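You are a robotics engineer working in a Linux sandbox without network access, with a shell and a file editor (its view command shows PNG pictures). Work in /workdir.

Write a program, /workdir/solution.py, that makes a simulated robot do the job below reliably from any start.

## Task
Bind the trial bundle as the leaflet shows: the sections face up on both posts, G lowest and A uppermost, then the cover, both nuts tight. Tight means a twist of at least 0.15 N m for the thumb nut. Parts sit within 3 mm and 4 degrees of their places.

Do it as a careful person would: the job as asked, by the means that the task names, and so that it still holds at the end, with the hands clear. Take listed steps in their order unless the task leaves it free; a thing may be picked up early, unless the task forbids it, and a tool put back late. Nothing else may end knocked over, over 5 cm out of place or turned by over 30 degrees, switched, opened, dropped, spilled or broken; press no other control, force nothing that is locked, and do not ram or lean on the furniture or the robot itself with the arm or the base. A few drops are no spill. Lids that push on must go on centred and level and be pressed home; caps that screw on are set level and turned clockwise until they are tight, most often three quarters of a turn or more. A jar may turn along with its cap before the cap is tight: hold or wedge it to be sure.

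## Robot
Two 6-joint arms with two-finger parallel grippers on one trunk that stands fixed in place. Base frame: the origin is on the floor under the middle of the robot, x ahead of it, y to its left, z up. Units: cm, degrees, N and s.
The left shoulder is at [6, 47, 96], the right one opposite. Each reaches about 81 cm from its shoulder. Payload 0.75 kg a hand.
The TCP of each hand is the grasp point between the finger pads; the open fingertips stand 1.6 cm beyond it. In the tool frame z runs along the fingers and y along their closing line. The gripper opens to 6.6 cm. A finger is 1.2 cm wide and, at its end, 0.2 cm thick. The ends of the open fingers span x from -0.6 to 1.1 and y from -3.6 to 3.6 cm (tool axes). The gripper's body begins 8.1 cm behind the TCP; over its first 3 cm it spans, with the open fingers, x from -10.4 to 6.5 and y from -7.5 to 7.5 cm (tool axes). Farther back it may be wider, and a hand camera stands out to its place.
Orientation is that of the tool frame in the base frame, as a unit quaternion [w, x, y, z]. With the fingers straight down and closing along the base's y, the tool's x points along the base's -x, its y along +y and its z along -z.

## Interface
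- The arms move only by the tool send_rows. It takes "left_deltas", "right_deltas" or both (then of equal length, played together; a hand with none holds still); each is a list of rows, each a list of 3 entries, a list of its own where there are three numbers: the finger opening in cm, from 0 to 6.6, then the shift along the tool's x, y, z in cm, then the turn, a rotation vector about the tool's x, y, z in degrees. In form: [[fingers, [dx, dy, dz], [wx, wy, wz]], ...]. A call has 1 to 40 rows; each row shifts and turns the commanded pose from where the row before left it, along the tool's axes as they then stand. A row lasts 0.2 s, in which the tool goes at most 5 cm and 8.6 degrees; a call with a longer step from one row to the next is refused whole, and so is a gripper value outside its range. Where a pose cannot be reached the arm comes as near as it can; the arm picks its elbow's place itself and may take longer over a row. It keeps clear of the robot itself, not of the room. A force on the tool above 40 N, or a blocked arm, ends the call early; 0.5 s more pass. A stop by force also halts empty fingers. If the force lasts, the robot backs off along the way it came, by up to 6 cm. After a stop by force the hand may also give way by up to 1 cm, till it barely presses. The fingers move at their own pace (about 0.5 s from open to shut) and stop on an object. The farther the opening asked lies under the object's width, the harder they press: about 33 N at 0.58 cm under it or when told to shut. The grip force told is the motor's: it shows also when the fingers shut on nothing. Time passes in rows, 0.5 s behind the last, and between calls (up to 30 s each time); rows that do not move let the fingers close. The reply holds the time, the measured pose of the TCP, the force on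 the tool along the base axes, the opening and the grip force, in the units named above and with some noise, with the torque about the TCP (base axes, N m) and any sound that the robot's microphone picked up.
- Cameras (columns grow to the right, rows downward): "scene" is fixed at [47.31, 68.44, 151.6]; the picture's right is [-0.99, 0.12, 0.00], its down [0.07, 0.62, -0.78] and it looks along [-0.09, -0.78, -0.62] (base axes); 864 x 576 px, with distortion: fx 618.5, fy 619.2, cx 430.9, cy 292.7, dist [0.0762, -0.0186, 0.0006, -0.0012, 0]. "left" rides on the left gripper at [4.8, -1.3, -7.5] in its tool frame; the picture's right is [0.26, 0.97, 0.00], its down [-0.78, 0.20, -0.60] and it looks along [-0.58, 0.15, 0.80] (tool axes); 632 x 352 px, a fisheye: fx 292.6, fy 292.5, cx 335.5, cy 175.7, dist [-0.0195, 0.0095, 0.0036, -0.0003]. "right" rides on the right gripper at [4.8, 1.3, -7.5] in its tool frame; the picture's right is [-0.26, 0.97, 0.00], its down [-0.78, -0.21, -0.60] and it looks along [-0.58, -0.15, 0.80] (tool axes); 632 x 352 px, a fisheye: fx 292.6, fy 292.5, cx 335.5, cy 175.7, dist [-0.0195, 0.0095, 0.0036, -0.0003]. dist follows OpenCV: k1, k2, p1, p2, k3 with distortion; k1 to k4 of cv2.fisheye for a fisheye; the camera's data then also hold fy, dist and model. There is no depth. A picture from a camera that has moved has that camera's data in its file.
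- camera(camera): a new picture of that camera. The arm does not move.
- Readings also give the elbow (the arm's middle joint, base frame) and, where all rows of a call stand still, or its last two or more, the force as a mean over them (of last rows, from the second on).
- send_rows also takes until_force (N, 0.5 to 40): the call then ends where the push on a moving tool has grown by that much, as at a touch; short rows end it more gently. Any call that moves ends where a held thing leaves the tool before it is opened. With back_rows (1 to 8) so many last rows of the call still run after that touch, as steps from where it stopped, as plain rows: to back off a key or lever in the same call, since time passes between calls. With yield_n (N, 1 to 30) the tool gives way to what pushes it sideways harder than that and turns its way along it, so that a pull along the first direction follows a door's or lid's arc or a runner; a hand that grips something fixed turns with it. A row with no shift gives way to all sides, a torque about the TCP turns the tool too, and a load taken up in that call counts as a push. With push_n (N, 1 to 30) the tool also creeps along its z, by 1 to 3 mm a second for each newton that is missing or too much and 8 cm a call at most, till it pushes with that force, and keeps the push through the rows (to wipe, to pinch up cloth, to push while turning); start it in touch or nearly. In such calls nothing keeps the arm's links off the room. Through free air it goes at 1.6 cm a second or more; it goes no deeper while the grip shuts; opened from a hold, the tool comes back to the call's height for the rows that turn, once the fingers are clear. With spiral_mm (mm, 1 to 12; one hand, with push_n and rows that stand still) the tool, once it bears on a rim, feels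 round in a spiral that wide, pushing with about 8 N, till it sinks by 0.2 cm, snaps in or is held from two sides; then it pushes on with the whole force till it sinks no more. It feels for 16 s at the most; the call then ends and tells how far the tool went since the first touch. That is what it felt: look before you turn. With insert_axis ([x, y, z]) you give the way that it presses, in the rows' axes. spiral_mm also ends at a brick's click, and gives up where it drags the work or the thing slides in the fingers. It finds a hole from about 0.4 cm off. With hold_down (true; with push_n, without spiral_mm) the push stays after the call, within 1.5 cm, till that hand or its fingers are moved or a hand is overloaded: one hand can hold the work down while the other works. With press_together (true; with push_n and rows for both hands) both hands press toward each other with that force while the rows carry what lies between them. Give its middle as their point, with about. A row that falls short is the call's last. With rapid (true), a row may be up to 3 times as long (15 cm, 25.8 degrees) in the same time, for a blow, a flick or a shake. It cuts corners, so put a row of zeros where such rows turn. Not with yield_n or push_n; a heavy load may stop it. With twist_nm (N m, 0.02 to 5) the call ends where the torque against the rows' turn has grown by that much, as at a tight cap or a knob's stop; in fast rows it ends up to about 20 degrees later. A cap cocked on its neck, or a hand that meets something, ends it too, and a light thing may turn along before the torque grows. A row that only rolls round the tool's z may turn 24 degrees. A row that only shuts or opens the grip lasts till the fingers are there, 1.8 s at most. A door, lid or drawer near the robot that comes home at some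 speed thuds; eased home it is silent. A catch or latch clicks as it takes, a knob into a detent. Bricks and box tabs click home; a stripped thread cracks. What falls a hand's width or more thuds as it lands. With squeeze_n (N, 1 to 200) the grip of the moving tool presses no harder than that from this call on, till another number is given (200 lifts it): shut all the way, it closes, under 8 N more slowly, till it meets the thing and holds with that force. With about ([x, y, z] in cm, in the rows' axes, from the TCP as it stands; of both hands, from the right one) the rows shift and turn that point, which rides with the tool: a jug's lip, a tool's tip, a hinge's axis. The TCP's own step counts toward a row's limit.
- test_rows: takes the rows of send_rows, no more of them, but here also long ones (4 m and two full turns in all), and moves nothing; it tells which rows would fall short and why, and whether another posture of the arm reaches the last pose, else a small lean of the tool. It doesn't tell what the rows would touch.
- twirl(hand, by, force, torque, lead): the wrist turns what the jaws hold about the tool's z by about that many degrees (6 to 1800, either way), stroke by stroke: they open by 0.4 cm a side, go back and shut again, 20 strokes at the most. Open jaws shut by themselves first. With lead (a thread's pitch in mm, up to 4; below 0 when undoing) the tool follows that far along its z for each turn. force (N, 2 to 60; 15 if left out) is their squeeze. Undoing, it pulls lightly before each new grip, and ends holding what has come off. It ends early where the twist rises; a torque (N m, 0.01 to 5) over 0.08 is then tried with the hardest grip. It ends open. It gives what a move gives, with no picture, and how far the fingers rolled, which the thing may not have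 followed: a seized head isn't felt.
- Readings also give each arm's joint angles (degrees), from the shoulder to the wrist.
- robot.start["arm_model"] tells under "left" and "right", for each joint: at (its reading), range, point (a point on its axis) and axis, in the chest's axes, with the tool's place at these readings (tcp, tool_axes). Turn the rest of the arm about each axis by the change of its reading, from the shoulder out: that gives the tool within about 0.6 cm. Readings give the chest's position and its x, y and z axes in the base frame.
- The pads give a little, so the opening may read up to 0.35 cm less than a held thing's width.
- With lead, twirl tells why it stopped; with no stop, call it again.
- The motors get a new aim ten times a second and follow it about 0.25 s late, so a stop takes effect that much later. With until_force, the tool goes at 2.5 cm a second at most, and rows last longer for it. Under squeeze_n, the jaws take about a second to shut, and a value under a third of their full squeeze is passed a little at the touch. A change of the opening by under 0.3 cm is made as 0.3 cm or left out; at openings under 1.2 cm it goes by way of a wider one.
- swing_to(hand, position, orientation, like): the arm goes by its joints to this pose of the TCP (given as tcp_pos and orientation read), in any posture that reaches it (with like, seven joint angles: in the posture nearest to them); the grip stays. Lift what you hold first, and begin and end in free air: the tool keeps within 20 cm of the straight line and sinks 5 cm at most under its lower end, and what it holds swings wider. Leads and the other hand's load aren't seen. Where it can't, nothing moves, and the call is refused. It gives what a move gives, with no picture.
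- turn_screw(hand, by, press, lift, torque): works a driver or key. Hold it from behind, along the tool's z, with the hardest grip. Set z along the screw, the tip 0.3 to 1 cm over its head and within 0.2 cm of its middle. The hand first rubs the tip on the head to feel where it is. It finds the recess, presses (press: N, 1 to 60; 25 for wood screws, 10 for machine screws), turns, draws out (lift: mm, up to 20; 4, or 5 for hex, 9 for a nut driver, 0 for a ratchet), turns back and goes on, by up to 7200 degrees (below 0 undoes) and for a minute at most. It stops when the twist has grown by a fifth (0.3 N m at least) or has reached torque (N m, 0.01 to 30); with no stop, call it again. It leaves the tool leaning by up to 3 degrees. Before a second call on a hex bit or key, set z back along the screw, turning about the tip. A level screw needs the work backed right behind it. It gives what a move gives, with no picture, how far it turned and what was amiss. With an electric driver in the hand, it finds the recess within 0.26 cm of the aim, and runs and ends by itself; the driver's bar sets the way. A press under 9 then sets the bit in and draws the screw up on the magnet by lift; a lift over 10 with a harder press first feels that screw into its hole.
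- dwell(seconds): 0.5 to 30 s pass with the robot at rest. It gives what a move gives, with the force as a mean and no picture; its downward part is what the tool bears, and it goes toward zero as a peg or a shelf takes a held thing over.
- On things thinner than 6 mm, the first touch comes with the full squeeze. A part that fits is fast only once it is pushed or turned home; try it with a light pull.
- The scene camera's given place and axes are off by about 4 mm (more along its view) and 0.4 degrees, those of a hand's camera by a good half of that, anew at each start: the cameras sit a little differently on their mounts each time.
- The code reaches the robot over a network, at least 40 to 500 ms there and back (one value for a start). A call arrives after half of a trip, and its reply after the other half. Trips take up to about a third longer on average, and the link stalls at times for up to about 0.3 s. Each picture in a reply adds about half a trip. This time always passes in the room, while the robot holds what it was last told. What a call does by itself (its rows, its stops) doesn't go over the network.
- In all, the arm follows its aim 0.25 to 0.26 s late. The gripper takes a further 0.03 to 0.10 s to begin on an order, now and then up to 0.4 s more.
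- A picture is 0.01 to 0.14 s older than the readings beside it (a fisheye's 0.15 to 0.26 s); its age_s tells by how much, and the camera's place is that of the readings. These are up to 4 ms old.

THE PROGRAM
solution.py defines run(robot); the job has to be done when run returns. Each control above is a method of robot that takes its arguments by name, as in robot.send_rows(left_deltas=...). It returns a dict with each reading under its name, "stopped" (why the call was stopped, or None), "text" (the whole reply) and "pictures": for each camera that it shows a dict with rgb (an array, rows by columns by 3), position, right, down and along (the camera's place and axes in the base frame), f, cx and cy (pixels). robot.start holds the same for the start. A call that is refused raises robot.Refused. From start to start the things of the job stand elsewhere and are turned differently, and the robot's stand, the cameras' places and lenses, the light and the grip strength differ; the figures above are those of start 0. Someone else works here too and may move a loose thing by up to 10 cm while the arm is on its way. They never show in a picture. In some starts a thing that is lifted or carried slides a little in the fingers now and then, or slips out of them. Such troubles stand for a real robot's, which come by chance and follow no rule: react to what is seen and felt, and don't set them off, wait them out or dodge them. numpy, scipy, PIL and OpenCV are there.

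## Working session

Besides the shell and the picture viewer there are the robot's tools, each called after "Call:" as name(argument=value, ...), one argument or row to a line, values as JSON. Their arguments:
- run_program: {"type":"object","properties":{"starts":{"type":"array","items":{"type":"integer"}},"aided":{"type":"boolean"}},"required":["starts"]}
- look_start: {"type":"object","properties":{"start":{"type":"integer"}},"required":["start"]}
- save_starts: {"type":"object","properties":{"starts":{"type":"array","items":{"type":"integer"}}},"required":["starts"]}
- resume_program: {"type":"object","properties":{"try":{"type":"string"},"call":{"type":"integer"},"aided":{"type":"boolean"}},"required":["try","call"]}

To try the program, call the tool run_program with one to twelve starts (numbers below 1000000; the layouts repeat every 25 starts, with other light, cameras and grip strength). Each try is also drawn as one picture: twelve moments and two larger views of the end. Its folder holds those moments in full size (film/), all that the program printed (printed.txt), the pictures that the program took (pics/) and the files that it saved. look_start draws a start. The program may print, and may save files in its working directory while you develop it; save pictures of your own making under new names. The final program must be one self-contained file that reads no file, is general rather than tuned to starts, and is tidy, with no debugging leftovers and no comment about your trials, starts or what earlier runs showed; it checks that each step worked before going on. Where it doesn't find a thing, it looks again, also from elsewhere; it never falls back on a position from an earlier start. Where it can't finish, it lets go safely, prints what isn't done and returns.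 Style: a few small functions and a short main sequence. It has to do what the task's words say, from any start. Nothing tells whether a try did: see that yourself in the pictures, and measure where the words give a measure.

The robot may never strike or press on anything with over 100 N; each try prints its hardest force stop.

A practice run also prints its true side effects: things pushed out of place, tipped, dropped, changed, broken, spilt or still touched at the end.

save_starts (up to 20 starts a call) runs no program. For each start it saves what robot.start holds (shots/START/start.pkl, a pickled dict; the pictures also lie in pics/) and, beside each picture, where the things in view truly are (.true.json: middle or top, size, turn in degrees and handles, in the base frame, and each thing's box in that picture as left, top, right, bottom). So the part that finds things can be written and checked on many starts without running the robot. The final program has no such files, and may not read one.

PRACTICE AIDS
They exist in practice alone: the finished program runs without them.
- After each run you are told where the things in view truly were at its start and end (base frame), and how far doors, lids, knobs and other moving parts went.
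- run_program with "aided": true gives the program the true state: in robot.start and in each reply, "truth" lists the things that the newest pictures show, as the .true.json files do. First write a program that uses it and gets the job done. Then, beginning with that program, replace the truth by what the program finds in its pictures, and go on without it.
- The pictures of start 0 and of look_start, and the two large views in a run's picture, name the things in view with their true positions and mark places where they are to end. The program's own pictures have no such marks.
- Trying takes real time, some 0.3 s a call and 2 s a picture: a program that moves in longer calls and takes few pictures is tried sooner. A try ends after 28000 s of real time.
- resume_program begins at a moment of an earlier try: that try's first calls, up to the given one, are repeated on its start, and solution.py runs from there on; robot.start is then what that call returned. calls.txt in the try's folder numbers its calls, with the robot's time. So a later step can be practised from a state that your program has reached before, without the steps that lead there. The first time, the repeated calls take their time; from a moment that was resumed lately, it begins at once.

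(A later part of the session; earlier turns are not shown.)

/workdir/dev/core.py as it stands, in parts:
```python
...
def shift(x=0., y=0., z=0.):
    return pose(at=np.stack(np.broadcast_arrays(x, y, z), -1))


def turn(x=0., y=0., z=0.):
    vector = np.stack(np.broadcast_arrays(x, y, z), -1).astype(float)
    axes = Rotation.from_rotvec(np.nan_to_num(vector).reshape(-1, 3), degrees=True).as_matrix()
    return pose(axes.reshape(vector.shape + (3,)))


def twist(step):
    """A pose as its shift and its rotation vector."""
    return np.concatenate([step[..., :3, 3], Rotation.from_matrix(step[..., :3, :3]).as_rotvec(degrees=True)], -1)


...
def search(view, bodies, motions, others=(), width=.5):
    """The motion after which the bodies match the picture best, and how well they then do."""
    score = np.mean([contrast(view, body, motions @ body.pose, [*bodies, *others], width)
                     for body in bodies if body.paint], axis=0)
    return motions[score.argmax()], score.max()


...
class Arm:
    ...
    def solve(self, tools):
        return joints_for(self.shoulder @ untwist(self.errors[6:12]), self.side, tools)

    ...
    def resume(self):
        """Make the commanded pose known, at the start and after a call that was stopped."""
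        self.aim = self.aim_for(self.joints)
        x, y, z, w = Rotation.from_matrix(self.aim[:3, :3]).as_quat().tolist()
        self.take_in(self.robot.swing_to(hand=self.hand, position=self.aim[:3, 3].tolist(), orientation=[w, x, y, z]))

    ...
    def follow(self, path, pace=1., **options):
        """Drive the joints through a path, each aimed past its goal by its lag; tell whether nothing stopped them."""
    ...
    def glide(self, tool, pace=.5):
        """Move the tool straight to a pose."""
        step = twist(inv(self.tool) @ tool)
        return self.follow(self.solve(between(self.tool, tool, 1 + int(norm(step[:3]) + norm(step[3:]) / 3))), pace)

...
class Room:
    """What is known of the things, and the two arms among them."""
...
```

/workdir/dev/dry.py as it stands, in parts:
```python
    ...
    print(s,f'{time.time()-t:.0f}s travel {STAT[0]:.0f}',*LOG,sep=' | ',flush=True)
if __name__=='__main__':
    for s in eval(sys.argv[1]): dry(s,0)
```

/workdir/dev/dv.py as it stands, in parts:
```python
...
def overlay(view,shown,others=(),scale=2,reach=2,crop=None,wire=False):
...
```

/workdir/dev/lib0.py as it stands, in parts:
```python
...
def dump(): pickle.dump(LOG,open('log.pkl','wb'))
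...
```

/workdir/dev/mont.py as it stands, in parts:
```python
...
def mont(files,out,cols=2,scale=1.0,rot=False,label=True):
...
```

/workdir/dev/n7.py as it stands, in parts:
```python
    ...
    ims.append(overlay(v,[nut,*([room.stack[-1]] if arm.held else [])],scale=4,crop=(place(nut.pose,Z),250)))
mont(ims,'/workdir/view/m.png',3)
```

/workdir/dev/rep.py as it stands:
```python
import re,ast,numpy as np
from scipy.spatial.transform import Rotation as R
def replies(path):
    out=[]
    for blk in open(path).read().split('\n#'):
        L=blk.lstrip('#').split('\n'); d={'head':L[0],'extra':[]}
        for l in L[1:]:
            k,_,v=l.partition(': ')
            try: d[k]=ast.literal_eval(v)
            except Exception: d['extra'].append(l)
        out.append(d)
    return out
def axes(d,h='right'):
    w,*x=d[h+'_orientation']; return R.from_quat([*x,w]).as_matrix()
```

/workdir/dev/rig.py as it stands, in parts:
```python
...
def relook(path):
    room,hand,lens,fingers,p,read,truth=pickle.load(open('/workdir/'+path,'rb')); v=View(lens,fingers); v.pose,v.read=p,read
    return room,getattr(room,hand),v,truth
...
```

```bash
cd /workdir; for d in runs/026*; do echo $d $(ls -lt --time-style=full-iso $d/*.pkl | awk '{print $7}' | sed -n '1p;$p' | cut -c1-8| tr '\n' ' '); done; for s in 0 3 4 11; do echo "--- $s"; grep -E "^[0-9]+ (holes|lies)|== " runs/026_start$s/printed.txt | awk '/holes/{n++} /lies/{l=$0} /== /{ if($2!="survey" && $2!~/n[01]/) print $2, n, substr(l,1,70); n=0}'; done; head -12 runs/026_start12/printed.txt | cut -c1-150; head -30 runs/026_start12/quiet.txt
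```

```text
runs/026_start0 08:38:33 08:04:58
runs/026_start11 08:35:15 08:04:56
runs/026_start12 08:13:12 08:05:12
runs/026_start14 08:09:02 08:05:12
runs/026_start3 08:36:22 08:04:59
runs/026_start4 08:33:32 08:04:59
--- 0
G 3 82 lies [207 281] [-0.18  0.06  0.11 -0.54 -0.05 -0.24] true [-0.1  0.
F 3 115 lies [248 261] [-0.18 -0.01  0.07 -0.01  0.7  -0.01] true [-0.1  0
E 5 181 lies [269 280] [-0.1  -0.1   0.1   0.34  0.8   0.07] true [-0.1  0
D 7 250 lies [262 277] [-0.08 -0.1   0.11  0.24  0.58 -0.14] true [-0.1  0
C 3 298 lies [268 280] [-0.07 -0.13  0.1   0.22  0.54 -0.14] true [-0.1   
B 3 331 lies [264 280] [-0.07 -0.08  0.09  0.18  0.57 -0.04] true [-0.1  0
A 4 387 lies [267 280] [-0.05 -0.14  0.08  0.29  0.78  0.27] true [ 0.   -
r 3 424 lies [250 302] [-0.01 -0.14  0.07  0.03  0.79 -0.1 ] true [ 0.   0
--- 3
G 3 84 lies [172 255] [-0.05  0.27  0.15 -1.52 -0.37  0.19] true [-0.1  0.
F 3 118 lies [263 273] [-0.17  0.04  0.14  0.17  0.83  0.28] true [ 0.   0
E 3 169 lies [257 280] [-0.11 -0.03  0.1   0.22  0.93 -0.32] true [ 0.   0
D 4 213 lies [263 273] [-0.08 -0.05  0.04  0.09  0.94 -0.17] true [ 0.   0
C 8 286 lies [272 280] [-0.14  0.01  0.18  0.2   1.01  0.2 ] true [ 0.    
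B 3 324 lies [243 270] [-0.08 -0.03  0.13  0.07  0.89 -0.74] true [-0.    
A 3 374 lies [262 277] [-0.07 -0.1   0.08  0.06  0.87 -0.09] true [ 0.    
r 3 408 lies [239 298] [0.03 0.   0.12 0.03 0.94 0.3 ] true [ 0.   0.1 -1.
--- 4
G 4 89 lies [206 281] [-0.09  0.01  0.2  -0.05  0.3   0.5 ] true [-0.    0
F 3 125 lies [246 253] [ 0.01 -0.02  0.11 -0.03  0.15  0.61] true [ 0.1   
E 3 178 lies [252 273] [ 0.02 -0.13  0.05 -0.22  0.    0.72] true [-0.    
D 3 210 lies [253 262] [-0.03 -0.02  0.08 -0.06  0.03  0.36] true [-0.   0
C 3 245 lies [263 280] [-0.07 -0.12  0.08 -0.09  0.05  0.39] true [-0.1  -
B 3 281 lies [264 280] [ 0.   -0.05  0.05 -0.16  0.04  0.28] true [-0.   0
A 3 334 lies [267 277] [ 0.04 -0.03  0.04 -0.21 -0.02  0.59] true [-0.    
r 3 372 lies [254 301] [ 0.09  0.04  0.09 -0.15  0.4   0.39] true [ 0.   0
--- 11
G 7 102 lies [214 270] [-0.19 -0.01  0.21  0.76 -0.11  0.97] true [ 0.   0
F 4 142 lies [195 255] [-0.06 -0.03 -0.03  0.13  0.94 -0.05] true [-0.1  0
E 4 198 lies [235 260] [-0.11 -0.15  0.08  0.38  0.62  0.18] true [ 0.   0
D 3 236 lies [259 280] [-0.06 -0.05  0.05  0.39  0.59  0.36] true [ 0.   0
C 3 272 lies [239 266] [ 0.12 -0.13  0.01  0.28  0.57  0.68] true [-0.1   
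B 9 336 lies [241 271] [-0.17  0.19  0.16  0.24  0.4   0.15] true [-0.   0
A 5 395 lies [258 271] [-0.02 -0.16  0.66 -0.23 -2.57  0.64] true [-0.01  
r 5 437 lies [190 238] [ 0.01 -0.12  0.67 -0.22 -2.36 -1.04] true [-0.01 -
== survey at call 42 cpu 15
45 hover section G left [ 59  60  78  89 102 102   0   0] [-0.24 -0.15 -0.02  0.13  0.32 -0.17]
72 holes [-1.47  0.05  1.97 -1.5   0.05  2.03] true [-1.41  0.1   2.34] yaw 0 tilt 3
82 holes [-0.06  0.    0.85 -0.09  0.    0.84] true [-0.    0.    1.06] yaw 0 tilt 2
85 holes [-0.15  0.05 -0.51 -0.18  0.05 -0.57] true [ 0.02  0.1  -0.38] yaw 0 tilt 9
95 holes [-0.08  0.33  1.23 -0.19  0.33  1.27] true [0.09 0.3  1.44] yaw 0 tilt 3
105 holes [0.05 0.24 1.21 0.04 0.24 1.25] true [0.29 0.18 1.56] yaw -1 tilt 2
115 holes [-0.02  0.2   1.23 -0.02  0.2   1.29] true [0.19 0.08 1.56] yaw -1 tilt 2
118 holes [ 0.01 -0.22 -0.05  0.1  -0.22 -0.14] true [ 0.23 -0.32  0.04] yaw -1 tilt 8
128 held section G [190 272] [ 0.26 -0.44 -0.22  0.12  0.87 -0.9 ]
128 holes [ 0.25 -0.24  1.16  0.36 -0.25  1.24] true [ 0.59 -0.34  1.44] yaw -2 tilt 3
138 holes [0.11 0.26 1.3  0.1  0.26 1.34] true [0.29 0.18 1.54] yaw -1 tilt 3
49 settle [-0.06 -0.09 -0.07]
60 settle [-0.05  0.   -0.2 ]
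74 settle [-0.07  0.22  0.09]
76 settle [-0.14  0.07  0.23]
78 settle [0.03 0.18 0.3 ]
80 settle [-0.09 -0.13  0.16]
87 settle [-0.14  0.39  0.5 ]
89 settle [-0.07  0.16  0.66]
91 settle [0.11 0.07 0.63]
93 settle [-0.02  0.28  0.75]
97 settle [0.05 0.19 0.72]
99 settle [0.09 0.17 0.65]
101 settle [0.07 0.19 0.67]
103 settle [0.   0.26 0.7 ]
107 settle [0.05 0.2  0.72]
109 settle [0.06 0.3  0.82]
111 settle [-0.06  0.15  0.69]
113 settle [0.01 0.19 0.69]
120 settle [0.08 0.03 0.82]
122 settle [0.08 0.25 0.82]
124 settle [-0.05  0.35  0.83]
126 settle [0.07 0.19 0.83]
130 settle [0.08 0.34 0.89]
132 settle [-0.02  0.37  0.89]
134 settle [-0.03  0.31  0.81]
136 settle [0.1  0.27 0.79]
140 settle [0.02 0.2  0.91]
142 settle [0.09 0.29 0.89]
144 settle [0.06 0.2  0.79]
146 settle [0.03 0.23 0.9 ]
```

```bash
cd /workdir/dev && python -c "
from rep import *
import glob,collections
np.set_printoptions(precision=2,suppress=True)
for p in sorted(glob.glob('../runs/026*/replies.txt')):
  c=collections.Counter()
  for d in replies(p):
    e=[x for x in d['extra'] if x and not 'camera' in d['head']]
    if e: 
        c[e[0][:24]]+=1
        if c[e[0][:24]]<4: print(p[8:19],d['head'][:50],[x[:260] for x in e], d.get('right_joint angles'))
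  print(c)
" | cut -c1-480
```

```text
Counter()
Counter()
026_start12 76 send<follow<settle send_rows {'right_deltas': 4 ["right hand out of reach, approached as far as the arm can: row 4 (row 4: the arm would meet the robot's body; short by 0.3 cm and 0.0 degrees)"] [80.5, 38.9, 0.0, 122.1, -104.8, 84.6, 72.7]
026_start12 215 send<follow<thread send_rows {'right_deltas':  ["right hand out of reach, approached as far as the arm can: row 7 (row 7: the arm would meet the robot's body; short by 0.4 cm and 1.0 degrees)"] [80.2, 39.5, 0.0, 120.4, -104.8, 85.6, 74.6]
026_start12 219 send<follow<settle send_rows {'right_deltas':  ["right hand out of reach, approached as far as the arm can: row 1 (row 1: the arm would meet the robot's body; short by 1.5 cm and 4.0 degrees)"] [81.1, 40.1, 0.0, 120.3, -105.9, 92.2, 74.5]
Counter({'right hand out of reach,': 3})
026_start14 128 send<follow<glide send_rows {'left_deltas': 5} ['stopped in row 5 (left hand): the held thing left the tool; the commanded pose is now the measured one'] [-1.5, -36.8, 0.0, 95.9, 2.0, 97.9, 2.2]
Counter({'stopped in row 5 (left h': 1})
Counter()
Counter()
```

View /workdir/runs/026_start12/film.png

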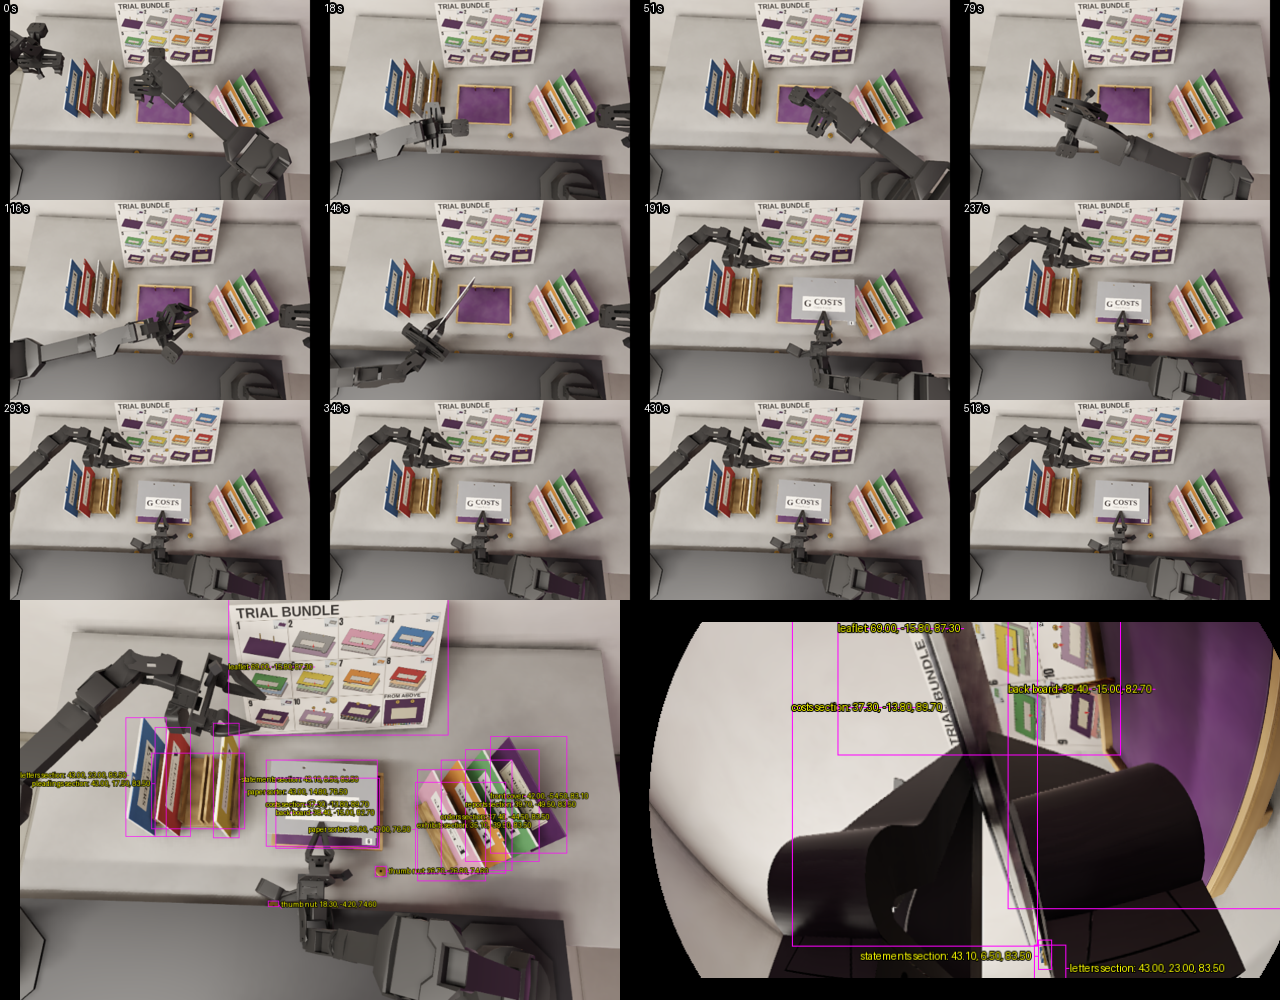

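```bash
cd /workdir && cat > solution.py <<'E'
import sys; sys.path.insert(0,'/workdir/dev')
from rig import *
import re
def run(robot):
    room=Room(robot); arm=room.right; arm.resume()
    arm.glide(shift(z=6)@arm.tool)
    arm.follow([arm.solve(shift(34,-15,104)@turn(y=5)@FLAT)],1) if False else None
    out=[]; home=shift(34,-15,104)@turn(y=5)@FLAT
    home=min([home,home@turn(z=180)],key=lambda t:abs(arm.solve(t)[5]-72)); flip=inv(shift(34,-15,104)@turn(y=5)@FLAT)@home
    arm.follow([arm.solve(home)]); print(arm.reply['right_joint angles'])
    for slant in 0,25,50:
      for p in 0,5,10,20:
        line=[]
        for x in 28,30,32,34,36,38,40,42,44:
            T=[shift(x,-15,94-.35*i)@turn(y=p)@turn(z=slant)@FLAT@flip for i in range(39)]
            P=np.array([arm.aim,*T]); st=twist(inv(P[:-1])@P[1:])
            r=robot.test_rows(right_deltas=[[6.6,s[:3].tolist(),s[3:].tolist()] for s in st])
            t=r['text']; open('t.txt','a').write(f'{slant} {p} {x} {t}\n')
            m=re.search(r'rows? (\d+)',t); i=int(m.group(1))-1 if m and 'body' in t else 39
            z=94-.35*(i-.5); line.append(f'{z:.1f}' if i<39 else '  - '); out.append((slant,p,x,z,i))
        print(slant,p,*line)
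    pickle.dump(out,open('lim.pkl','wb'))
E
```

```text
(no output)
```

Call:
run_program(
  starts=[12],
)

```text
start 12: the program ran to its end; ended at 59 s after 111 calls; force stops 0; side effects: none; picture: runs/027_start12/film.png
truly, at the start (base frame, cm): costs section middle [43.0, 12.0, 83.5], turned -180.0 degrees; exhibits section middle [35.1, -39.5, 83.5], turned 25.0 degrees; letters section middle [43.0, 23.0, 83.5], turned -180.0 degrees; reports section middle [39.7, -49.5, 83.5], turned 25.0 degrees; statements section middle [43.1, 6.5, 83.5], turned -180.0 degrees; orders section middle [37.4, -44.5, 83.5], turned 25.0 degrees; pleadings section middle [43.0, 17.5, 83.5], turned -180.0 degrees; front cover middle [42.0, -54.5, 83.1], turned 25.0 degrees; thumb nut middle [26.7, -26.8, 74.6], turned 46.0 degrees; thumb nut middle [18.3, -4.2, 74.6], turned -104.0 degrees; back board middle [38.5, -15.0, 82.7], turned -90.0 degrees; paper sorter middle [43.0, 14.8, 76.5], turned -90.0 degrees; leaflet middle [69.0, -15.8, 87.3], turned -85.0 degrees
truly, at the end (base frame, cm): costs section middle [43.0, 12.0, 83.5], turned -180.0 degrees; exhibits section middle [35.1, -39.5, 83.5], turned 25.0 degrees; letters section middle [43.0, 23.0, 83.5], turned -180.0 degrees; reports section middle [39.7, -49.5, 83.5], turned 25.0 degrees; statements section middle [43.1, 6.5, 83.5], turned -180.0 degrees; orders section middle [37.4, -44.5, 83.5], turned 25.0 degrees; pleadings section middle [43.0, 17.5, 83.5], turned -180.0 degrees; front cover middle [42.0, -54.5, 83.1], turned 25.0 degrees; thumb nut middle [26.7, -26.8, 74.6], turned 46.0 degrees; thumb nut middle [18.3, -4.2, 74.6], turned -104.0 degrees; back board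 middle [38.5, -15.0, 82.7], turned -90.0 degrees; paper sorter middle [43.0, 14.8, 76.5], turned -90.0 degrees; leaflet middle [69.0, -15.8, 87.3], turned -85.0 degrees; paper sorter middle [38.6, -47.0, 76.5], turned -65.0 degrees
[75.6, 7.5, 0.0, 122.1, -94.9, 75.7, 39.8]
0 0 87.2 87.2 87.2 87.2 86.1 85.4 80.9   -    - 
0 5 90.0 85.8 85.8 85.8 84.7 83.7   -    -    - 
0 10 88.9 84.7 84.4 84.0 83.0 81.9   -    -    - 
0 20 87.5 82.3 82.3 81.2   -    -    -    -    - 
25 0 87.5 86.8 86.8 85.8 85.1 84.4   -    -    - 
25 5 90.0 85.8 85.8 84.4 83.7 83.0   -    -    - 
25 10 88.9 84.4 84.4 83.0 81.6   -    -    -    - 
25 20 87.5 82.6 81.9   -    -    -    -    -    - 
50 0 86.8 86.1   -    -    -    -    -    -    - 
50 5 86.1 85.4   -    -    -    -    -    -    - 
50 10 85.1 84.4   -    -    -    -    -    -    - 
50 20 83.3 83.3   -    -    -    -    -    -    -
```

```bash
cd /workdir/dev && python -c "
from rep import *
from rig import *
for d in replies('../runs/026_start12/replies.txt'):
    n=int(d['head'].split()[0])
    if 70<n<100 and 'right_torque' in d:
        A=axes(d); p=np.array(d['right_tcp_pos'])
        print(d['head'][:34],p,p-16*A[:,2],d['right_wrist_force'],d['right_torque'],d['right_joint angles'],d['right_elbow'])
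room,arm,v,truth=relook('runs/026_start12/look095.pkl'); a=room.right
print(a.errors, a.lag, a.tool, a.told, a.aim,a.in_hand, sep='\n')
" | cut -c1-220
```

```text
71 look<look<look_again dwell {'se [ 30.04 -12.09  88.64] [ 14.14 -13.84  89.02] [1.0, -5.0, 2.8] [-0.02, 0.1, 0.06] [82.7, 35.2, 0.0, 123.6, -102.1, 83.9, 70.8] [8.81, -24.99, 117.1]
73 send<follow<settle send_rows {' [ 31.13 -11.9   88.84] [ 15.22 -13.61  89.06] [-1.5, -5.4, 2.4] [0.04, -0.08, -0.12] [81.0, 35.4, 0.0, 122.8, -103.8, 83.7, 70.2] [9.51, -25.01, 117.01]
74 send<follow<settle send_rows {' [ 31.41 -11.8   87.12] [ 15.5  -13.48  87.31] [-0.6, -3.5, 3.4] [-0.03, 0.27, 0.0] [80.5, 38.9, 0.0, 121.5, -104.4, 84.2, 72.2] [9.89, -23.9, 115.6]
75 send<follow<settle send_rows {' [ 31.01 -12.    88.46] [ 15.11 -13.74  88.78] [1.9, 5.5, -8.2] [0.02, -0.07, 0.0] [81.1, 35.8, 0.0, 123.0, -103.8, 83.5, 70.3] [9.49, -24.92, 116.8]
76 send<follow<settle send_rows {' [ 31.33 -12.01  87.14] [ 15.43 -13.77  87.22] [-1.3, -5.4, 3.3] [-0.04, 0.27, -0.02] [80.5, 38.9, 0.0, 122.1, -104.8, 84.6, 72.7] [9.92, -23.91, 115.57]
77 send<follow<settle send_rows {' [ 30.99 -11.87  88.79] [ 15.08 -13.56  89.16] [1.2, 5.6, -6.5] [0.03, -0.12, -0.04] [81.1, 35.3, 0.0, 122.8, -103.4, 83.3, 69.5] [9.4, -25.11, 117.0]
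78 send<follow<settle send_rows {' [ 31.49 -11.95  87.2 ] [ 15.6  -13.79  87.26] [-0.2, -3.0, 2.3] [-0.07, 0.26, 0.03] [80.2, 38.9, 0.0, 122.1, -105.5, 84.6, 72.8] [10.01, -23.89, 115.6]
79 send<follow<settle send_rows {' [ 30.97 -12.04  88.95] [ 15.07 -13.77  89.32] [1.0, 4.5, -6.3] [0.04, -0.1, -0.01] [81.1, 34.8, 0.0, 123.4, -103.6, 83.2, 69.6] [9.41, -25.31, 117.21]
80 send<follow<settle send_rows {' [ 31.39 -12.18  87.09] [ 15.48 -13.91  87.2 ] [-1.6, -4.6, 3.6] [-0.05, 0.24, 0.04] [80.4, 38.8, 0.0, 122.3, -104.8, 84.6, 72.6] [9.9, -23.89, 115.6]
81 look<look<look_again dwell {'se [ 31.4  -12.18  87.08] [ 15.49 -13.91  87.19] [-1.0, -4.8, 3.2] [-0.08, 0.29, -0.02] [80.4, 38.9, 0.0, 122.3, -104.8, 84.6, 72.6] [9.9, -23.89, 115.6]
83 send<follow<thread send_rows {' [ 31.51 -12.15  87.24] [ 15.73 -13.8   89.33] [0.7, 5.8, -7.6] [0.01, -0.13, 0.01] [80.0, 34.0, 0.0, 123.2, -101.9, 76.9, 68.0] [9.79, -25.59, 117.51]
84 look<look<look_again dwell {'se [ 31.51 -12.16  87.24] [ 15.74 -13.8   89.36] [0.2, 5.6, -7.6] [0.04, -0.12, -0.02] [79.9, 34.0, 0.0, 123.2, -101.9, 76.9, 68.0] [9.79, -25.59, 117.51]
86 send<follow<settle send_rows {' [ 30.79 -11.72  89.23] [ 14.91 -13.61  89.63] [0.5, -2.3, 2.9] [-0.09, 0.23, 0.01] [81.4, 34.3, 0.0, 123.2, -103.7, 82.9, 69.1] [9.3, -25.43, 117.4]
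87 send<follow<settle send_rows {' [ 31.3  -11.8   87.43] [ 15.4  -13.56  87.73] [-1.7, -5.3, 3.2] [-0.05, 0.25, 0.01] [80.7, 38.0, 0.0, 121.9, -104.3, 83.7, 71.6] [9.81, -24.2, 115.99]
88 send<follow<settle send_rows {' [ 30.86 -11.78  89.39] [ 14.97 -13.54  90.02] [1.6, 5.5, -6.5] [0.0, -0.1, -0.02] [81.4, 33.5, 0.0, 123.2, -102.8, 82.1, 68.0] [9.18, -25.7, 117.69]
89 send<follow<settle send_rows {' [ 31.38 -11.97  87.53] [ 15.47 -13.65  87.76] [-1.5, -5.1, 3.3] [0.0, 0.24, 0.02] [80.5, 37.9, 0.0, 122.1, -104.4, 84.0, 71.6] [9.82, -24.21, 115.99]
90 send<follow<settle send_rows {' [ 30.78 -11.87  89.33] [ 14.89 -13.63  89.96] [1.3, 5.8, -6.6] [0.01, -0.1, -0.02] [81.5, 33.5, 0.0, 123.4, -102.8, 82.2, 68.2] [9.2, -25.71, 117.69]
91 send<follow<settle send_rows {' [ 31.56 -12.05  87.52] [ 15.65 -13.73  87.78] [-0.6, -4.1, 2.8] [-0.06, 0.26, 0.01] [80.1, 37.9, 0.0, 122.2, -104.7, 83.8, 71.9] [10.0, -24.2, 116.0]
92 send<follow<settle send_rows {' [ 30.94 -11.77  89.42] [ 15.05 -13.55  90.06] [1.6, 4.9, -6.6] [0.03, -0.13, -0.03] [81.2, 33.4, 0.0, 123.2, -103.0, 81.9, 68.1] [9.29, -25.79, 117.81]
93 send<follow<settle send_rows {' [ 31.42 -11.92  87.61] [ 15.52 -13.7   87.83] [-1.9, -4.9, 2.4] [-0.02, 0.29, 0.0] [80.4, 37.7, 0.0, 122.2, -104.7, 83.8, 72.2] [9.88, -24.21, 116.1]
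94 look<look<look_again dwell {'se [ 31.42 -11.92  87.61] [ 15.52 -13.7   87.83] [-1.6, -4.9, 3.0] [-0.08, 0.28, 0.0] [80.4, 37.8, 0.0, 122.2, -104.7, 83.9, 72.2] [9.88, -24.21, 116.1]
96 send<follow<settle send_rows {' [ 30.91 -11.78  89.35] [ 15.01 -13.46  89.83] [0.6, 5.0, -6.0] [0.03, -0.09, -0.03] [81.3, 34.0, 0.0, 122.8, -102.9, 82.6, 68.7] [9.3, -25.5, 117.52]
97 send<follow<settle send_rows {' [ 31.61 -11.86  87.61] [ 15.68 -13.38  87.7 ] [-1.1, -3.7, 3.0] [-0.01, 0.31, 0.0] [80.2, 38.3, 0.0, 121.3, -104.3, 84.4, 72.3] [10.0, -24.11, 115.9]
98 send<follow<settle send_rows {' [ 30.88 -11.89  89.33] [ 14.97 -13.51  89.84] [1.1, 4.9, -7.4] [0.01, -0.11, -0.02] [81.4, 34.0, 0.0, 122.9, -102.5, 82.8, 68.5] [9.22, -25.52, 117.61]
99 send<follow<settle send_rows {' [ 31.66 -11.86  87.55] [ 15.73 -13.36  87.66] [-1.3, -4.5, 3.3] [-0.01, 0.26, 0.03] [80.2, 38.4, 0.0, 121.2, -104.2, 84.4, 71.8] [9.98, -24.0, 115.82]
[-1.4  -0.04 -0.33  5.1   0.82 -1.76  0.9  -0.36  0.03  0.01  0.01 -0.03 -0.28  0.09 -0.02 -0.29 -0.03  0.  ]
[[ 0.81  2.3   1.51  0.67  0.42  0.2 ]
 [-0.2  -0.88 -0.33 -0.15 -1.3  -1.15]]
[[ -0.    -0.03   1.    33.29]
 [ -1.     0.01  -0.   -14.52]
 [ -0.01  -1.    -0.03  87.43]
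 [  0.     0.     0.     1.  ]]
[[  0.11  -0.02   0.99  31.42]
 [ -0.99   0.03   0.11 -11.92]
 [ -0.03  -1.    -0.01  87.61]
 [  0.     0.     0.     1.  ]]
[[  0.1    0.01   1.    32.  ]
 [ -0.99   0.05   0.1  -11.81]
 [ -0.05  -1.     0.01  87.14]
 [  0.     0.     0.     1.  ]]
[[-0.01 -1.   -0.   -0.  ]
 [ 0.02  0.   -1.   -0.11]
 [ 1.   -0.01  0.02 12.08]
 [ 0.    0.    0.    1.  ]]
```

```bash
cd /workdir && sed -n '/== survey/,/== G/p;/== C/,/== r/p' runs/026_start11/printed.txt | cut -c1-120; sed -n '/== D/,/== C/p' runs/026_start3/printed.txt | cut -c1-120;  sed -n '/== F/,/== D/p' runs/026_start0/printed.txt | cut -c1-120
```

```text
== survey at call 33 cpu 11
37 hover section G left [59 72 84 86 82 85  0  0] [ 0.09 -0.58  0.33  0.04  0.09  0.2 ]
48 held section G [229 266] [ 0.29 -0.4  -0.46  0.45  1.22 -3.38]
64 holes [-1.29 -0.08  1.89 -1.28 -0.09  2.02] true [-1.21 -0.1   1.94] yaw 0 tilt 3
74 holes [-0.01  0.13  0.74 -0.03  0.13  0.72] true [-0.01  0.    0.64] yaw 0 tilt 3
77 held section G [201 260] [-0.06  0.06  0.69 -0.35 -3.39 -0.18]
77 holes [ 0.17 -0.2   0.13  0.27 -0.2   0.12] true [ 0.26 -0.42  0.08] yaw -1 tilt 6
87 held section G [208 262] [ 0.13 -0.09 -0.6   0.14  2.64 -0.12]
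87 holes [ 0.07 -0.04 -0.01  0.07 -0.04  0.02] true [ 0.06 -0.1  -0.02] yaw 0 tilt 6
90 held section G [204 260] [-0.07  0.    0.52 -0.16 -2.45 -0.09]
90 holes [ 0.18 -0.11  0.04  0.25 -0.11  0.06] true [ 0.25 -0.22 -0.04] yaw -1 tilt 7
94 held section G [211 263] [ 0.06 -0.05 -0.62  0.19  2.92  0.1 ]
94 holes [-0.01 -0.09 -0.05  0.01 -0.09 -0.02] true [-0.04 -0.1  -0.02] yaw 0 tilt 6
97 holes [ 0.   -0.08 -1.19 -0.01 -0.08 -1.18] true [ 0.02  0.   -1.08] yaw 0 tilt 9
102 lies [214 270] [-0.19 -0.01  0.21  0.76 -0.11  0.97] true [ 0.   0.  -5.1] yaw 0 tilt 0
== G at call 102 cpu 15
== C at call 272 cpu 27
277 hover section B right [ 92 128 129 131] [ 0.03 -0.01  0.01  0.02 -0.07 -0.02]
292 holes [-1.48 -0.74  2.13 -1.25 -0.74  2.27] true [-1.61 -0.54  2.34] yaw -2 tilt 3
298 holes [-0.02 -0.01  0.72  0.02 -0.01  0.68] true [-0.2   0.3   0.96] yaw 0 tilt 2
301 held section B [233 244] [-0.05 -0.02  0.62 -0.67 -3.15 -0.06]
301 holes [-0.04 -0.23 -0.15  0.03 -0.23 -0.16] true [-0.23 -0.02  0.1 ] yaw -1 tilt 5
305 held section B [235 245] [-0.08  0.14 -0.53  0.48  2.77 -0.12]
305 holes [-0.19  0.13  0.02 -0.16  0.13  0.1 ] true [-0.24  0.3   0.18] yaw 0 tilt 6
315 holes [ 0.01 -0.18  0.52  0.06 -0.19  0.53] true [-0.11 -0.12  0.64] yaw -1 tilt 3
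319 holes [-0.   -0.01  0.63 -0.01 -0.01  0.61] true [-0.11  0.1   0.64] yaw 0 tilt 3
322 held section B [234 243] [-0.03 -0.03  0.62 -0.57 -3.01 -0.2 ]
322 holes [ 0.03 -0.23 -0.07  0.14 -0.23 -0.05] true [-0.04 -0.22 -0.02] yaw -1 tilt 6
328 held section B [236 245] [-0.03  0.02 -0.56  0.18  2.72  0.05]
328 holes [-0.05 -0.02  0.05 -0.05 -0.02  0.06] true [-0.14 -0.1   0.08] yaw 0 tilt 6
331 holes [-0.07 -0.07 -0.77 -0.05 -0.07 -0.76] true [ 0.02 -0.1  -0.78] yaw 0 tilt 9
336 lies [241 271] [-0.17  0.19  0.16  0.24  0.4   0.15] true [-0.   0.  -2.2] yaw 0 tilt 0
== B at call 336 cpu 30
340 hover section A left [70 80] [-0.05 -0.24  0.44 -0.11 -0.11  0.06]
370 holes [-1.47 -0.1   2.58 -1.53 -0.1   2.7 ] true [-1.51 -0.08  2.69] yaw 1 tilt 3
380 holes [ 0.03 -0.1   0.69  0.02 -0.1   0.7 ] true [-0.01 -0.1   0.79] yaw 0 tilt 3
383 held section A [216 220] [-0.14 -0.05  0.88  0.09 -4.2  -0.5 ]
383 holes [-0.1  -0.22 -0.03 -0.02 -0.22 -0.05] true [-0.03 -0.32  0.05] yaw -1 tilt 5
387 held section A [220 223] [ 0.06 -0.02 -0.74  0.09  3.6   0.01]
387 holes [-0.01 -0.02 -0.09  0.02 -0.02 -0.09] true [ 0.05  0.   -0.09] yaw 0 tilt 7
390 holes [-0.08 -0.16 -1.13 -0.09 -0.16 -1.18] true [-0.08 -0.1  -1.03] yaw 0 tilt 9
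395 lies [258 271] [-0.02 -0.16  0.66 -0.23 -2.57  0.64] true [-0.01  0.02 -1.81] yaw 1 tilt 3
== A at call 395 cpu 36
400 hover cover right [113 143] [-0.08  0.01  0.27 -0.32 -0.22 -0.03]
415 holes [-1.15  0.22  1.67 -1.12  0.22  1.8 ] true [-1.21  0.3   1.88] yaw 0 tilt 3
421 holes [-0.03 -0.15  0.54 -0.   -0.15  0.53] true [-0.11  0.    0.68] yaw 0 tilt 3
425 held cover [221 287] [ 0.66 -0.07  0.02 -0.07 -0.05 -0.91]
425 holes [ 0.63 -0.05  0.62  0.73 -0.05  0.59] true [0.59 0.09 0.78] yaw -1 tilt 3
429 holes [-0.03  0.1   0.57 -0.04  0.1   0.61] true [-0.11  0.2   0.68] yaw 0 tilt 3
432 held cover [243 286] [-0.01  0.02  0.73 -0.41 -3.29  0.24]
432 holes [-0.02 -0.23 -0.58 -0.03 -0.23 -0.63] true [-0.13 -0.1  -0.45] yaw 0 tilt 6
437 lies [190 238] [ 0.01 -0.12  0.67 -0.22 -2.36 -1.04] true [-0.01 -0.01 -1.22] yaw -1 tilt 3
== r at call 437 cpu 39
== D at call 213 cpu 26
217 hover section C left [ 99  99 103 103] [ 0.13  0.05 -0.1   0.    0.42  0.46]
245 holes [-1.39  0.15  1.78 -1.37  0.15  1.75] true [-1.51  0.4   1.89] yaw 0 tilt 3
255 holes [ 0.01  0.16  0.59 -0.03  0.16  0.6 ] true [-0.1   0.3   0.81] yaw 0 tilt 2
259 holes [ 0.01 -0.07  0.69 -0.02 -0.07  0.67] true [-0.1   0.2   0.91] yaw 0 tilt 2
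262 holes [-0.1  -0.06 -0.1  -0.01 -0.06 -0.19] true [-0.12  0.18  0.07] yaw -1 tilt 4
268 holes [-0.07  0.28  0.27 -0.09  0.28  0.34] true [-0.12  0.4   0.37] yaw 0 tilt 4
274 holes [ 0.03 -0.22  0.51  0.09 -0.22  0.53] true [-0.01 -0.12  0.59] yaw -1 tilt 3
278 holes [-0.03  0.05  0.61 -0.03  0.05  0.57] true [-0.01  0.2   0.59] yaw 0 tilt 3
281 holes [-0.06 -0.01 -1.19 -0.08 -0.01 -1.21] true [-0.05  0.1  -1.09] yaw 0 tilt 7
286 lies [272 280] [-0.14  0.01  0.18  0.2   1.01  0.2 ] true [ 0.    0.   -2.95] yaw 0 tilt 0
== C at call 286 cpu 31
== F at call 115 cpu 18
119 hover section E left [158 160   0   0   0   0] [-0.04 -0.07  0.06  0.29 -0.52 -0.08]
149 holes [-1.31 -0.09  1.43 -1.24 -0.09  1.42] true [-1.22 -0.02  1.42] yaw -1 tilt 4
159 holes [-0.18  0.    0.51 -0.19  0.    0.5 ] true [-0.11  0.1   0.54] yaw 0 tilt 3
169 holes [-0.12 -0.04  0.91 -0.14 -0.04  0.9 ] true [-0.1   0.1   0.96] yaw 0 tilt 2
173 holes [-0.05  0.06  0.65 -0.04  0.06  0.6 ] true [-0.    0.2   0.76] yaw 0 tilt 2
176 holes [-0.01 -0.18 -1.49  0.06 -0.18 -1.49] true [ 0.05  0.   -1.34] yaw 0 tilt 7
181 lies [269 280] [-0.1  -0.1   0.1   0.34  0.8   0.07] true [-0.1  0.  -4.1] yaw 0 tilt 0
== E at call 181 cpu 23
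186 hover section D right [27 42 95 97  0  0] [-0.02  0.11  0.04  0.19 -0.22 -0.08]
201 held section D [263 267] [ 0.02  0.99 -0.16  0.41  0.74  4.4 ]
201 holes [-1.26  0.6   1.28 -1.81  0.58  1.41] true [-1.53  0.68  1.44] yaw 4 tilt 3
211 holes [0.19 0.02 0.51 0.19 0.02 0.49] true [0.09 0.2  0.54] yaw 0 tilt 3
219 holes [-0.02 -0.06  0.59 -0.04 -0.06  0.56] true [-0.11  0.1   0.64] yaw 0 tilt 3
222 held section D [249 264] [-0.02  0.04  0.6  -0.14 -2.82  0.03]
222 holes [-0.02  0.09 -0.06 -0.03  0.09 -0.04] true [-0.12  0.2   0.12] yaw 0 tilt 4
232 held section D [257 265] [-0.   -0.02 -0.52  0.04  2.36 -0.07]
232 holes [-0.14  0.1   0.11 -0.12  0.1   0.13] true [-0.13  0.2   0.1 ] yaw 0 tilt 5
242 holes [-0.03  0.03  0.62 -0.03  0.03  0.67] true [-0.11  0.1   0.64] yaw 0 tilt 3
245 holes [ 0.01 -0.15 -1.48  0.04 -0.15 -1.49] true [ 0.03  0.   -1.46] yaw 0 tilt 8
250 lies [262 277] [-0.08 -0.1   0.11  0.24  0.58 -0.14] true [-0.1  0.  -3.5] yaw 0 tilt 0
== D at call 250 cpu 26
```

```bash
cd /workdir && for s in 3 11 0 4; do echo "--- $s"; sed -n '/== r/,$p' runs/026_start$s/printed.txt | grep -E "pinch|grip|post|seat|strokes|==|STOP|nut .* T\[" | awk '{c[$2]++} /==/{delete c} c["seat"]<3' | uniq -w 8 | cut -c1-130; done
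```

```text
--- 3
== r at call 408 cpu 41
413 pinch [304.    -7.36   0.01] 1.7523203 0.23550196280468166 [ 49.33  27.94 114.77 -11.11  39.76 114.  ]
417 nut 0 [26 54] [ 31.37 -21.15  73.99] [-0. -0.  1.] T[31.6, -20.9][74.0, 75.3] y79 t0
420 grip 2.18 [-0.18  0.09 -0.06 -0.25 -0.39  0.11]
422 nut 0 [32 42] [ 31.37 -20.86  73.98] [0. 0. 1.] T[31.7, -20.9][74.0, 75.3] y78 t1
427 nut 0 [35 42] [ 54.99 -18.64  85.88] [0.   0.02 1.  ] T[55.2, -18.8][85.9, 87.2] y168 t1
427 post [53 77 12 19  0  0] [-0.02 -0.06  0.03] [0.02 0.03 0.05 0.15 0.03 0.02]
436 nut 0 [38 42] [ 54.36 -18.95  84.75] [0.01 0.02 1.  ] T[54.6, -19.0][84.8, 86.1] y168 t0
436 seat [ 0.02 -0.01 -0.73] T[54.6, -19.0][84.8, 86.1] y168 t0
438 strokes 0 [545 250]
442 nut 0 [51 53] [ 54.34 -18.92  84.74] [-0.  0.  1.] T[54.7, -19.0][84.8, 86.1] y168 t0
== n0 at call 550 cpu 48
560 pinch [294.28 -17.47  18.37] 0.6923971 6.986027031891088 [ 58.17  66.47  39.06 -26.08  71.23 134.52]
565 nut 0 [53 54] [44.76 -0.14 73.98] [ 0. -0.  1.] T[45.0, -0.3][74.0, 75.3] y115 t0
570 grip 2.21 [-0.09 -0.04  0.01 -0.12 -0.13  0.34]
572 nut 0 [15 44] [44.78 -0.13 73.99] [-0. -0.  1.] T[45.2, -0.5][73.9, 75.7] y113 t12
577 nut 15 [23 42] [ 55.63 -10.64  86.02] [ 0.   -0.01  1.  ] T[55.8, -10.6][85.7, 87.6] y-156 t14
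577 post [60 64 17 19  0  0] [-0.1  -0.08  0.06] [ 0.04  0.05  0.16  0.11 -0.02  0.11]
588 nut 22 [20 43] [ 54.54 -11.08  85.69] [0.15 0.09 0.98] T[55.0, -10.8][84.9, 87.3] y-151 t21
588 seat [ 0.27  0.06 -0.24] T[55.0, -10.8][84.9, 87.3] y-151 t21
592 nut 15 [23 43] [ 55.83 -10.56  86.99] [-0.01 -0.01  1.  ] T[56.0, -10.6][86.5, 88.9] y-151 t21
592 post [63 68 17 19  0  0] [-0.11 -0.07  0.04] [ 0.03  0.06  0.16 -0.01 -0.01  0.09]
603 nut 15 [20 43] [ 54.76 -10.65  85.48] [ 0.   -0.03  1.  ] T[54.9, -10.7][84.9, 87.3] y-151 t22
603 seat [ 0.17  0.16 -0.17] T[54.9, -10.7][84.9, 87.3] y-151 t22
607 nut 15 [24 43] [ 55.89 -10.43  86.92] [ 0.02 -0.02  1.  ] T[56.0, -10.5][86.4, 88.8] y-151 t21
607 post [63 67 16 19  0  0] [-0.11 -0.07  0.07] [ 0.04  0.03  0.17 -0.03 -0.04  0.05]
614 nut 7 [27 44] [ 54.18 -11.22  85.71] [0.17 0.06 0.98] T[54.7, -11.0][85.0, 87.3] y-151 t19
--- 11
== r at call 437 cpu 39
442 pinch [357.24 -20.23  -0.11] 1.7825966 0.4820700599403099 [ 46.67  38.22  96.41 -27.33  35.09  70.5 ]
446 nut 0 [49 54] [ 44.2  -15.74  73.96] [0. 0. 1.] T[43.2, -14.7][74.0, 75.3] y-59 t0
449 grip 2.01 [ 0.03 -0.08  0.2   0.29  0.06  0.45]
451 nut 0 [27 34] [ 44.28 -15.9   74.04] [0. 0. 1.] T[43.3, -14.9][74.0, 75.3] y-70 t1
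456 nut 0 [30 34] [ 61.53 -24.79  86.31] [0.01 0.02 1.  ] T[60.5, -23.5][86.3, 87.6] y-40 t1
456 post [63 87 15 20  0  0] [-0.07 -0.32  0.09] [ 0.24 -0.03  0.15 -0.06 -0.09  0.01]
467 nut 0 [30 34] [ 60.77 -25.33  85.02] [-0.01 -0.    1.  ] T[59.8, -24.0][85.0, 86.3] y-40 t1
467 seat [ 0.09  0.04 -0.52] T[59.8, -24.0][85.0, 86.3] y-40 t1
469 strokes -20 [455 310]
473 nut 0 [54 54] [ 60.86 -25.24  84.78] [-0. -0.  1.] T[59.7, -24.0][84.8, 86.1] y-43 t0
== n0 at call 594 cpu 46
598 pinch [ 31.84 -51.33   0.04] 0.7298641 3.958566252353108 [  51.36   41.59  108.96 -142.07   25.05  157.27]
602 nut 0 [21 43] [ 47.67 -12.35  73.97] [ 0. -0.  1.] T[43.7, -7.2][74.0, 75.3] y62 t0
606 pinch [ 35.24 -50.78  -0.14] 0.8767109 3.5585382502574703 [  50.47   41.03  109.84 -149.27   23.65  161.05]
610 nut 0 [16 41] [ 47.99 -11.97  74.01] [-0. -0.  1.] T[43.7, -7.2][74.0, 75.3] y62 t0
614 pinch [ 34.92 -49.9   -0.12] 0.8323765 3.6544740987496223 [  50.49   40.82  109.4  -147.13   22.36  159.18]
618 nut 0 [21 39] [ 47.99 -12.05  74.01] [-0. -0.  1.] T[43.7, -7.2][74.0, 75.3] y62 t0
623 grip 2.05 [ 0.05  0.03 -0.08  0.02  0.38 -0.85]
625 nut 0 [24 27] [44.83 -8.43 73.98] [-0.01 -0.01  1.  ] T[43.7, -7.3][74.0, 75.3] y62 t0
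630 nut 0 [22 30] [ 61.68 -17.76  86.12] [-0.01  0.04  1.  ] T[60.7, -16.4][86.1, 87.5] y16 t2
630 post [ 33 111   7  13   0   0] [ 0.38 -0.42 -0.13] [ 0.47  0.1  -0.45  0.34 -1.08 -0.66]
641 nut 0 [27 32] [ 61.24 -17.48  85.35] [ 0.   -0.01  1.  ] T[60.3, -16.2][85.4, 86.8] y16 t2
641 seat [ 0.11 -0.    0.04] T[60.3, -16.2][85.4, 86.8] y16 t2
645 nut 0 [24 31] [ 61.91 -17.2   86.49] [-0.01 -0.01  1.  ] T[60.9, -15.9][86.5, 87.9] y16 t1
645 post [ 31 105   9  13   0   0] [ 0.43 -0.44 -0.24] [ 0.47  0.09 -0.55 -0.22 -0.92 -0.55]
654 nut 12 [28 33] [ 61.39 -17.41  85.13] [ 0.18 -0.05  0.98] T[60.4, -16.1][85.4, 86.7] y16 t1
654 seat [ 0.2   0.09 -0.08] T[60.4, -16.1][85.4, 86.7] y16 t1
658 nut 26 [25 31] [ 62.45 -17.49  86.64] [-0.19  0.06  0.98] T[60.6, -16.0][86.6, 88.2] y14 t7
658 post [ 33 104   8  13   0   0] [ 0.48 -0.45 -0.36] [ 0.5   0.32 -0.55 -0.24 -0.93 -0.32]
669 nut 30 [27 42] [ 61.2  -17.47  85.01] [-0.08  0.03  1.  ] T[59.6, -16.0][85.4, 86.8] y14 t4
--- 0
== r at call 424 cpu 41
429 pinch [302.84 -21.32   0.15] 1.9774647 0.5255619677716752 [ 48.54  35.22 103.18 -26.99  50.74 124.63]
433 nut 0 [53 54] [ 38.39 -22.18  73.94] [ 0. -0.  1.] T[38.1, -22.7][74.0, 75.3] y101 t0
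436 grip 2.04 [-0.05 -0.28  0.16  0.28 -0.19 -0.2 ]
438 nut 0 [14 40] [ 38.3  -22.17  73.92] [-0.  0.  1.] T[37.8, -22.9][74.1, 75.4] y99 t1
443 nut 5 [27 39] [ 60.6  -13.11  86.44] [0.03 0.   1.  ] T[60.6, -13.7][86.0, 87.4] y-170 t1
443 post [63 91 23 25  0  0] [-0.03 -0.06  0.08] [-0.04 -0.05  0.08  0.03  0.23  0.24]
454 nut 10 [30 41] [ 60.26 -13.37  85.57] [-0.02 -0.03  1.  ] T[60.0, -14.0][85.4, 86.8] y-170 t3
454 seat [0.24 0.03 0.04] T[60.0, -14.0][85.4, 86.8] y-170 t3
458 nut 0 [38 41] [ 60.75 -13.    86.  ] [ 0.01 -0.01  1.  ] T[60.5, -13.7][85.9, 87.2] y-170 t2
458 post [58 86 19 20  0  0] [ 0.04 -0.05  0.04] [-0.02 -0.07 -0.01 -0.09  0.2   0.21]
467 nut 0 [31 41] [ 59.97 -13.4   84.88] [0.01 0.   1.  ] T[59.7, -14.0][84.8, 86.1] y-170 t0
467 seat [-0.13 -0.   -0.61] T[59.7, -14.0][84.8, 86.1] y-170 t0
469 strokes -40 [445 335]
473 nut 0 [51 54] [ 59.97 -13.35  84.88] [ 0. -0.  1.] T[59.7, -14.0][84.8, 86.1] y-170 t0
== n0 at call 643 cpu 50
647 pinch [336.17 -34.45  -0.17] -0.0888443 8.210897082146069 [  15.54   24.21  136.92 -112.02   22.91  147.67]
    bind(room,room.jig.pose@shift(*(post+POST_TOP*Z))); save(room,f'n{i}')
    if pick_nut(room, nut, post):
    arm, tool = room.right, plan_pinch(room, nut, post)
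  File "/workdir/dev/core.py", line 1222, in plan_pinch
--- 4
== r at call 372 cpu 47
377 pinch [338.56 -10.71   0.01] 1.6376424 0.425654153368441 [ 49.9   20.97 130.36 -22.77  27.02  91.55]
381 nut 0 [54 54] [ 28.66 -23.97  73.97] [ 0. -0.  1.] T[29.5, -24.7][74.0, 75.3] y165 t0
386 grip 2.17 [-0.11 -0.14  0.01  0.41  0.03 -0.01]
388 nut 0 [38 42] [ 28.61 -24.09  74.02] [0. 0. 1.] T[29.5, -24.9][74.0, 75.3] y165 t0
393 nut 0 [38 42] [ 49.73 -22.74  86.19] [ 0.01 -0.01  1.  ] T[50.7, -23.6][86.2, 87.5] y-151 t1
393 post [66 83 27 37  0  0] [-0.01 -0.01  0.06] [ 0.01 -0.02  0.07 -0.04 -0.14 -0.1 ]
404 nut 0 [39 42] [ 48.8  -23.14  84.78] [0.03 0.01 1.  ] T[49.7, -24.0][84.8, 86.1] y-149 t0
404 seat [ 0.03  0.01 -0.73] T[49.7, -24.0][84.8, 86.1] y-149 t0
406 strokes 0 [550 255]
410 nut 0 [52 53] [ 48.81 -23.2   84.72] [-0.  0.  1.] T[49.7, -24.0][84.8, 86.1] y-149 t0
== n0 at call 489 cpu 53
493 pinch [347.94 -15.79   0.  ] 1.7081299 0.35744520719502965 [ 61.33  33.78 104.57 -24.15  39.57  91.87]
497 nut 0 [52 54] [ 30.76 -10.69  73.97] [ 0. -0.  1.] T[31.6, -11.5][74.0, 75.3] y-71 t0
502 grip 2.03 [-0.    0.19 -0.15 -0.6  -0.19 -0.39]
504 nut 0 [40 41] [ 30.81 -10.45  73.99] [0. 0. 1.] T[31.7, -11.2][74.0, 75.3] y-77 t0
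509 nut 0 [39 41] [ 49.56 -14.82  86.06] [0.02 0.01 1.  ] T[50.5, -15.7][86.1, 87.4] y-32 t0
509 post [53 59 17 19  0  0] [-0.03 -0.01  0.02] [-0.04  0.05  0.06  0.16  0.26 -0.66]
520 nut 0 [36 38] [ 48.75 -15.12  84.82] [ 0.01 -0.01  1.  ] T[49.7, -16.0][84.8, 86.1] y-33 t0
520 seat [-0.01  0.03 -0.65] T[49.7, -16.0][84.8, 86.1] y-33 t0
522 strokes 0 [555 260]
526 nut 0 [50 53] [ 48.78 -15.22  84.71] [-0.  0.  1.] T[49.7, -16.0][84.8, 86.1] y-33 t0
== n1 at call 611 cpu 59
```

```bash
cd /workdir && ls runs/026_start11/ | grep -E "60[0-9]|61|62|63" | tr '\n' ' '; cat > dev/lk.py <<'E'
"""python lk.py out cols scale run n n n... : raw looks with the model overlaid"""
from rig import *
def show(run,n,scale):
    room,arm,v,truth=relook(f'runs/{run}/look{int(n):03d}.pkl')
    im=overlay(v,[room.stack[-1],room.posts,*filter(None,[arm.held])],[room.jig],scale=scale)
    cv2.putText(im,f'{run} {n}',(5,18),0,0.55,(0,255,255),1); return im
if __name__=='__main__':
    mont([show(sys.argv[4],n,float(sys.argv[3])) for n in sys.argv[5:]],'/workdir/view/'+sys.argv[1],int(sys.argv[2]))
E
cd dev && python lk.py m.png 2 1.15 026_start11 598 602 618 630
```

```text
fit061_register.jpg fit630_sight_post.jpg look061.pkl look602.pkl look606.pkl look610.pkl look614.pkl look618.pkl look625.pkl look630.pkl 
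```

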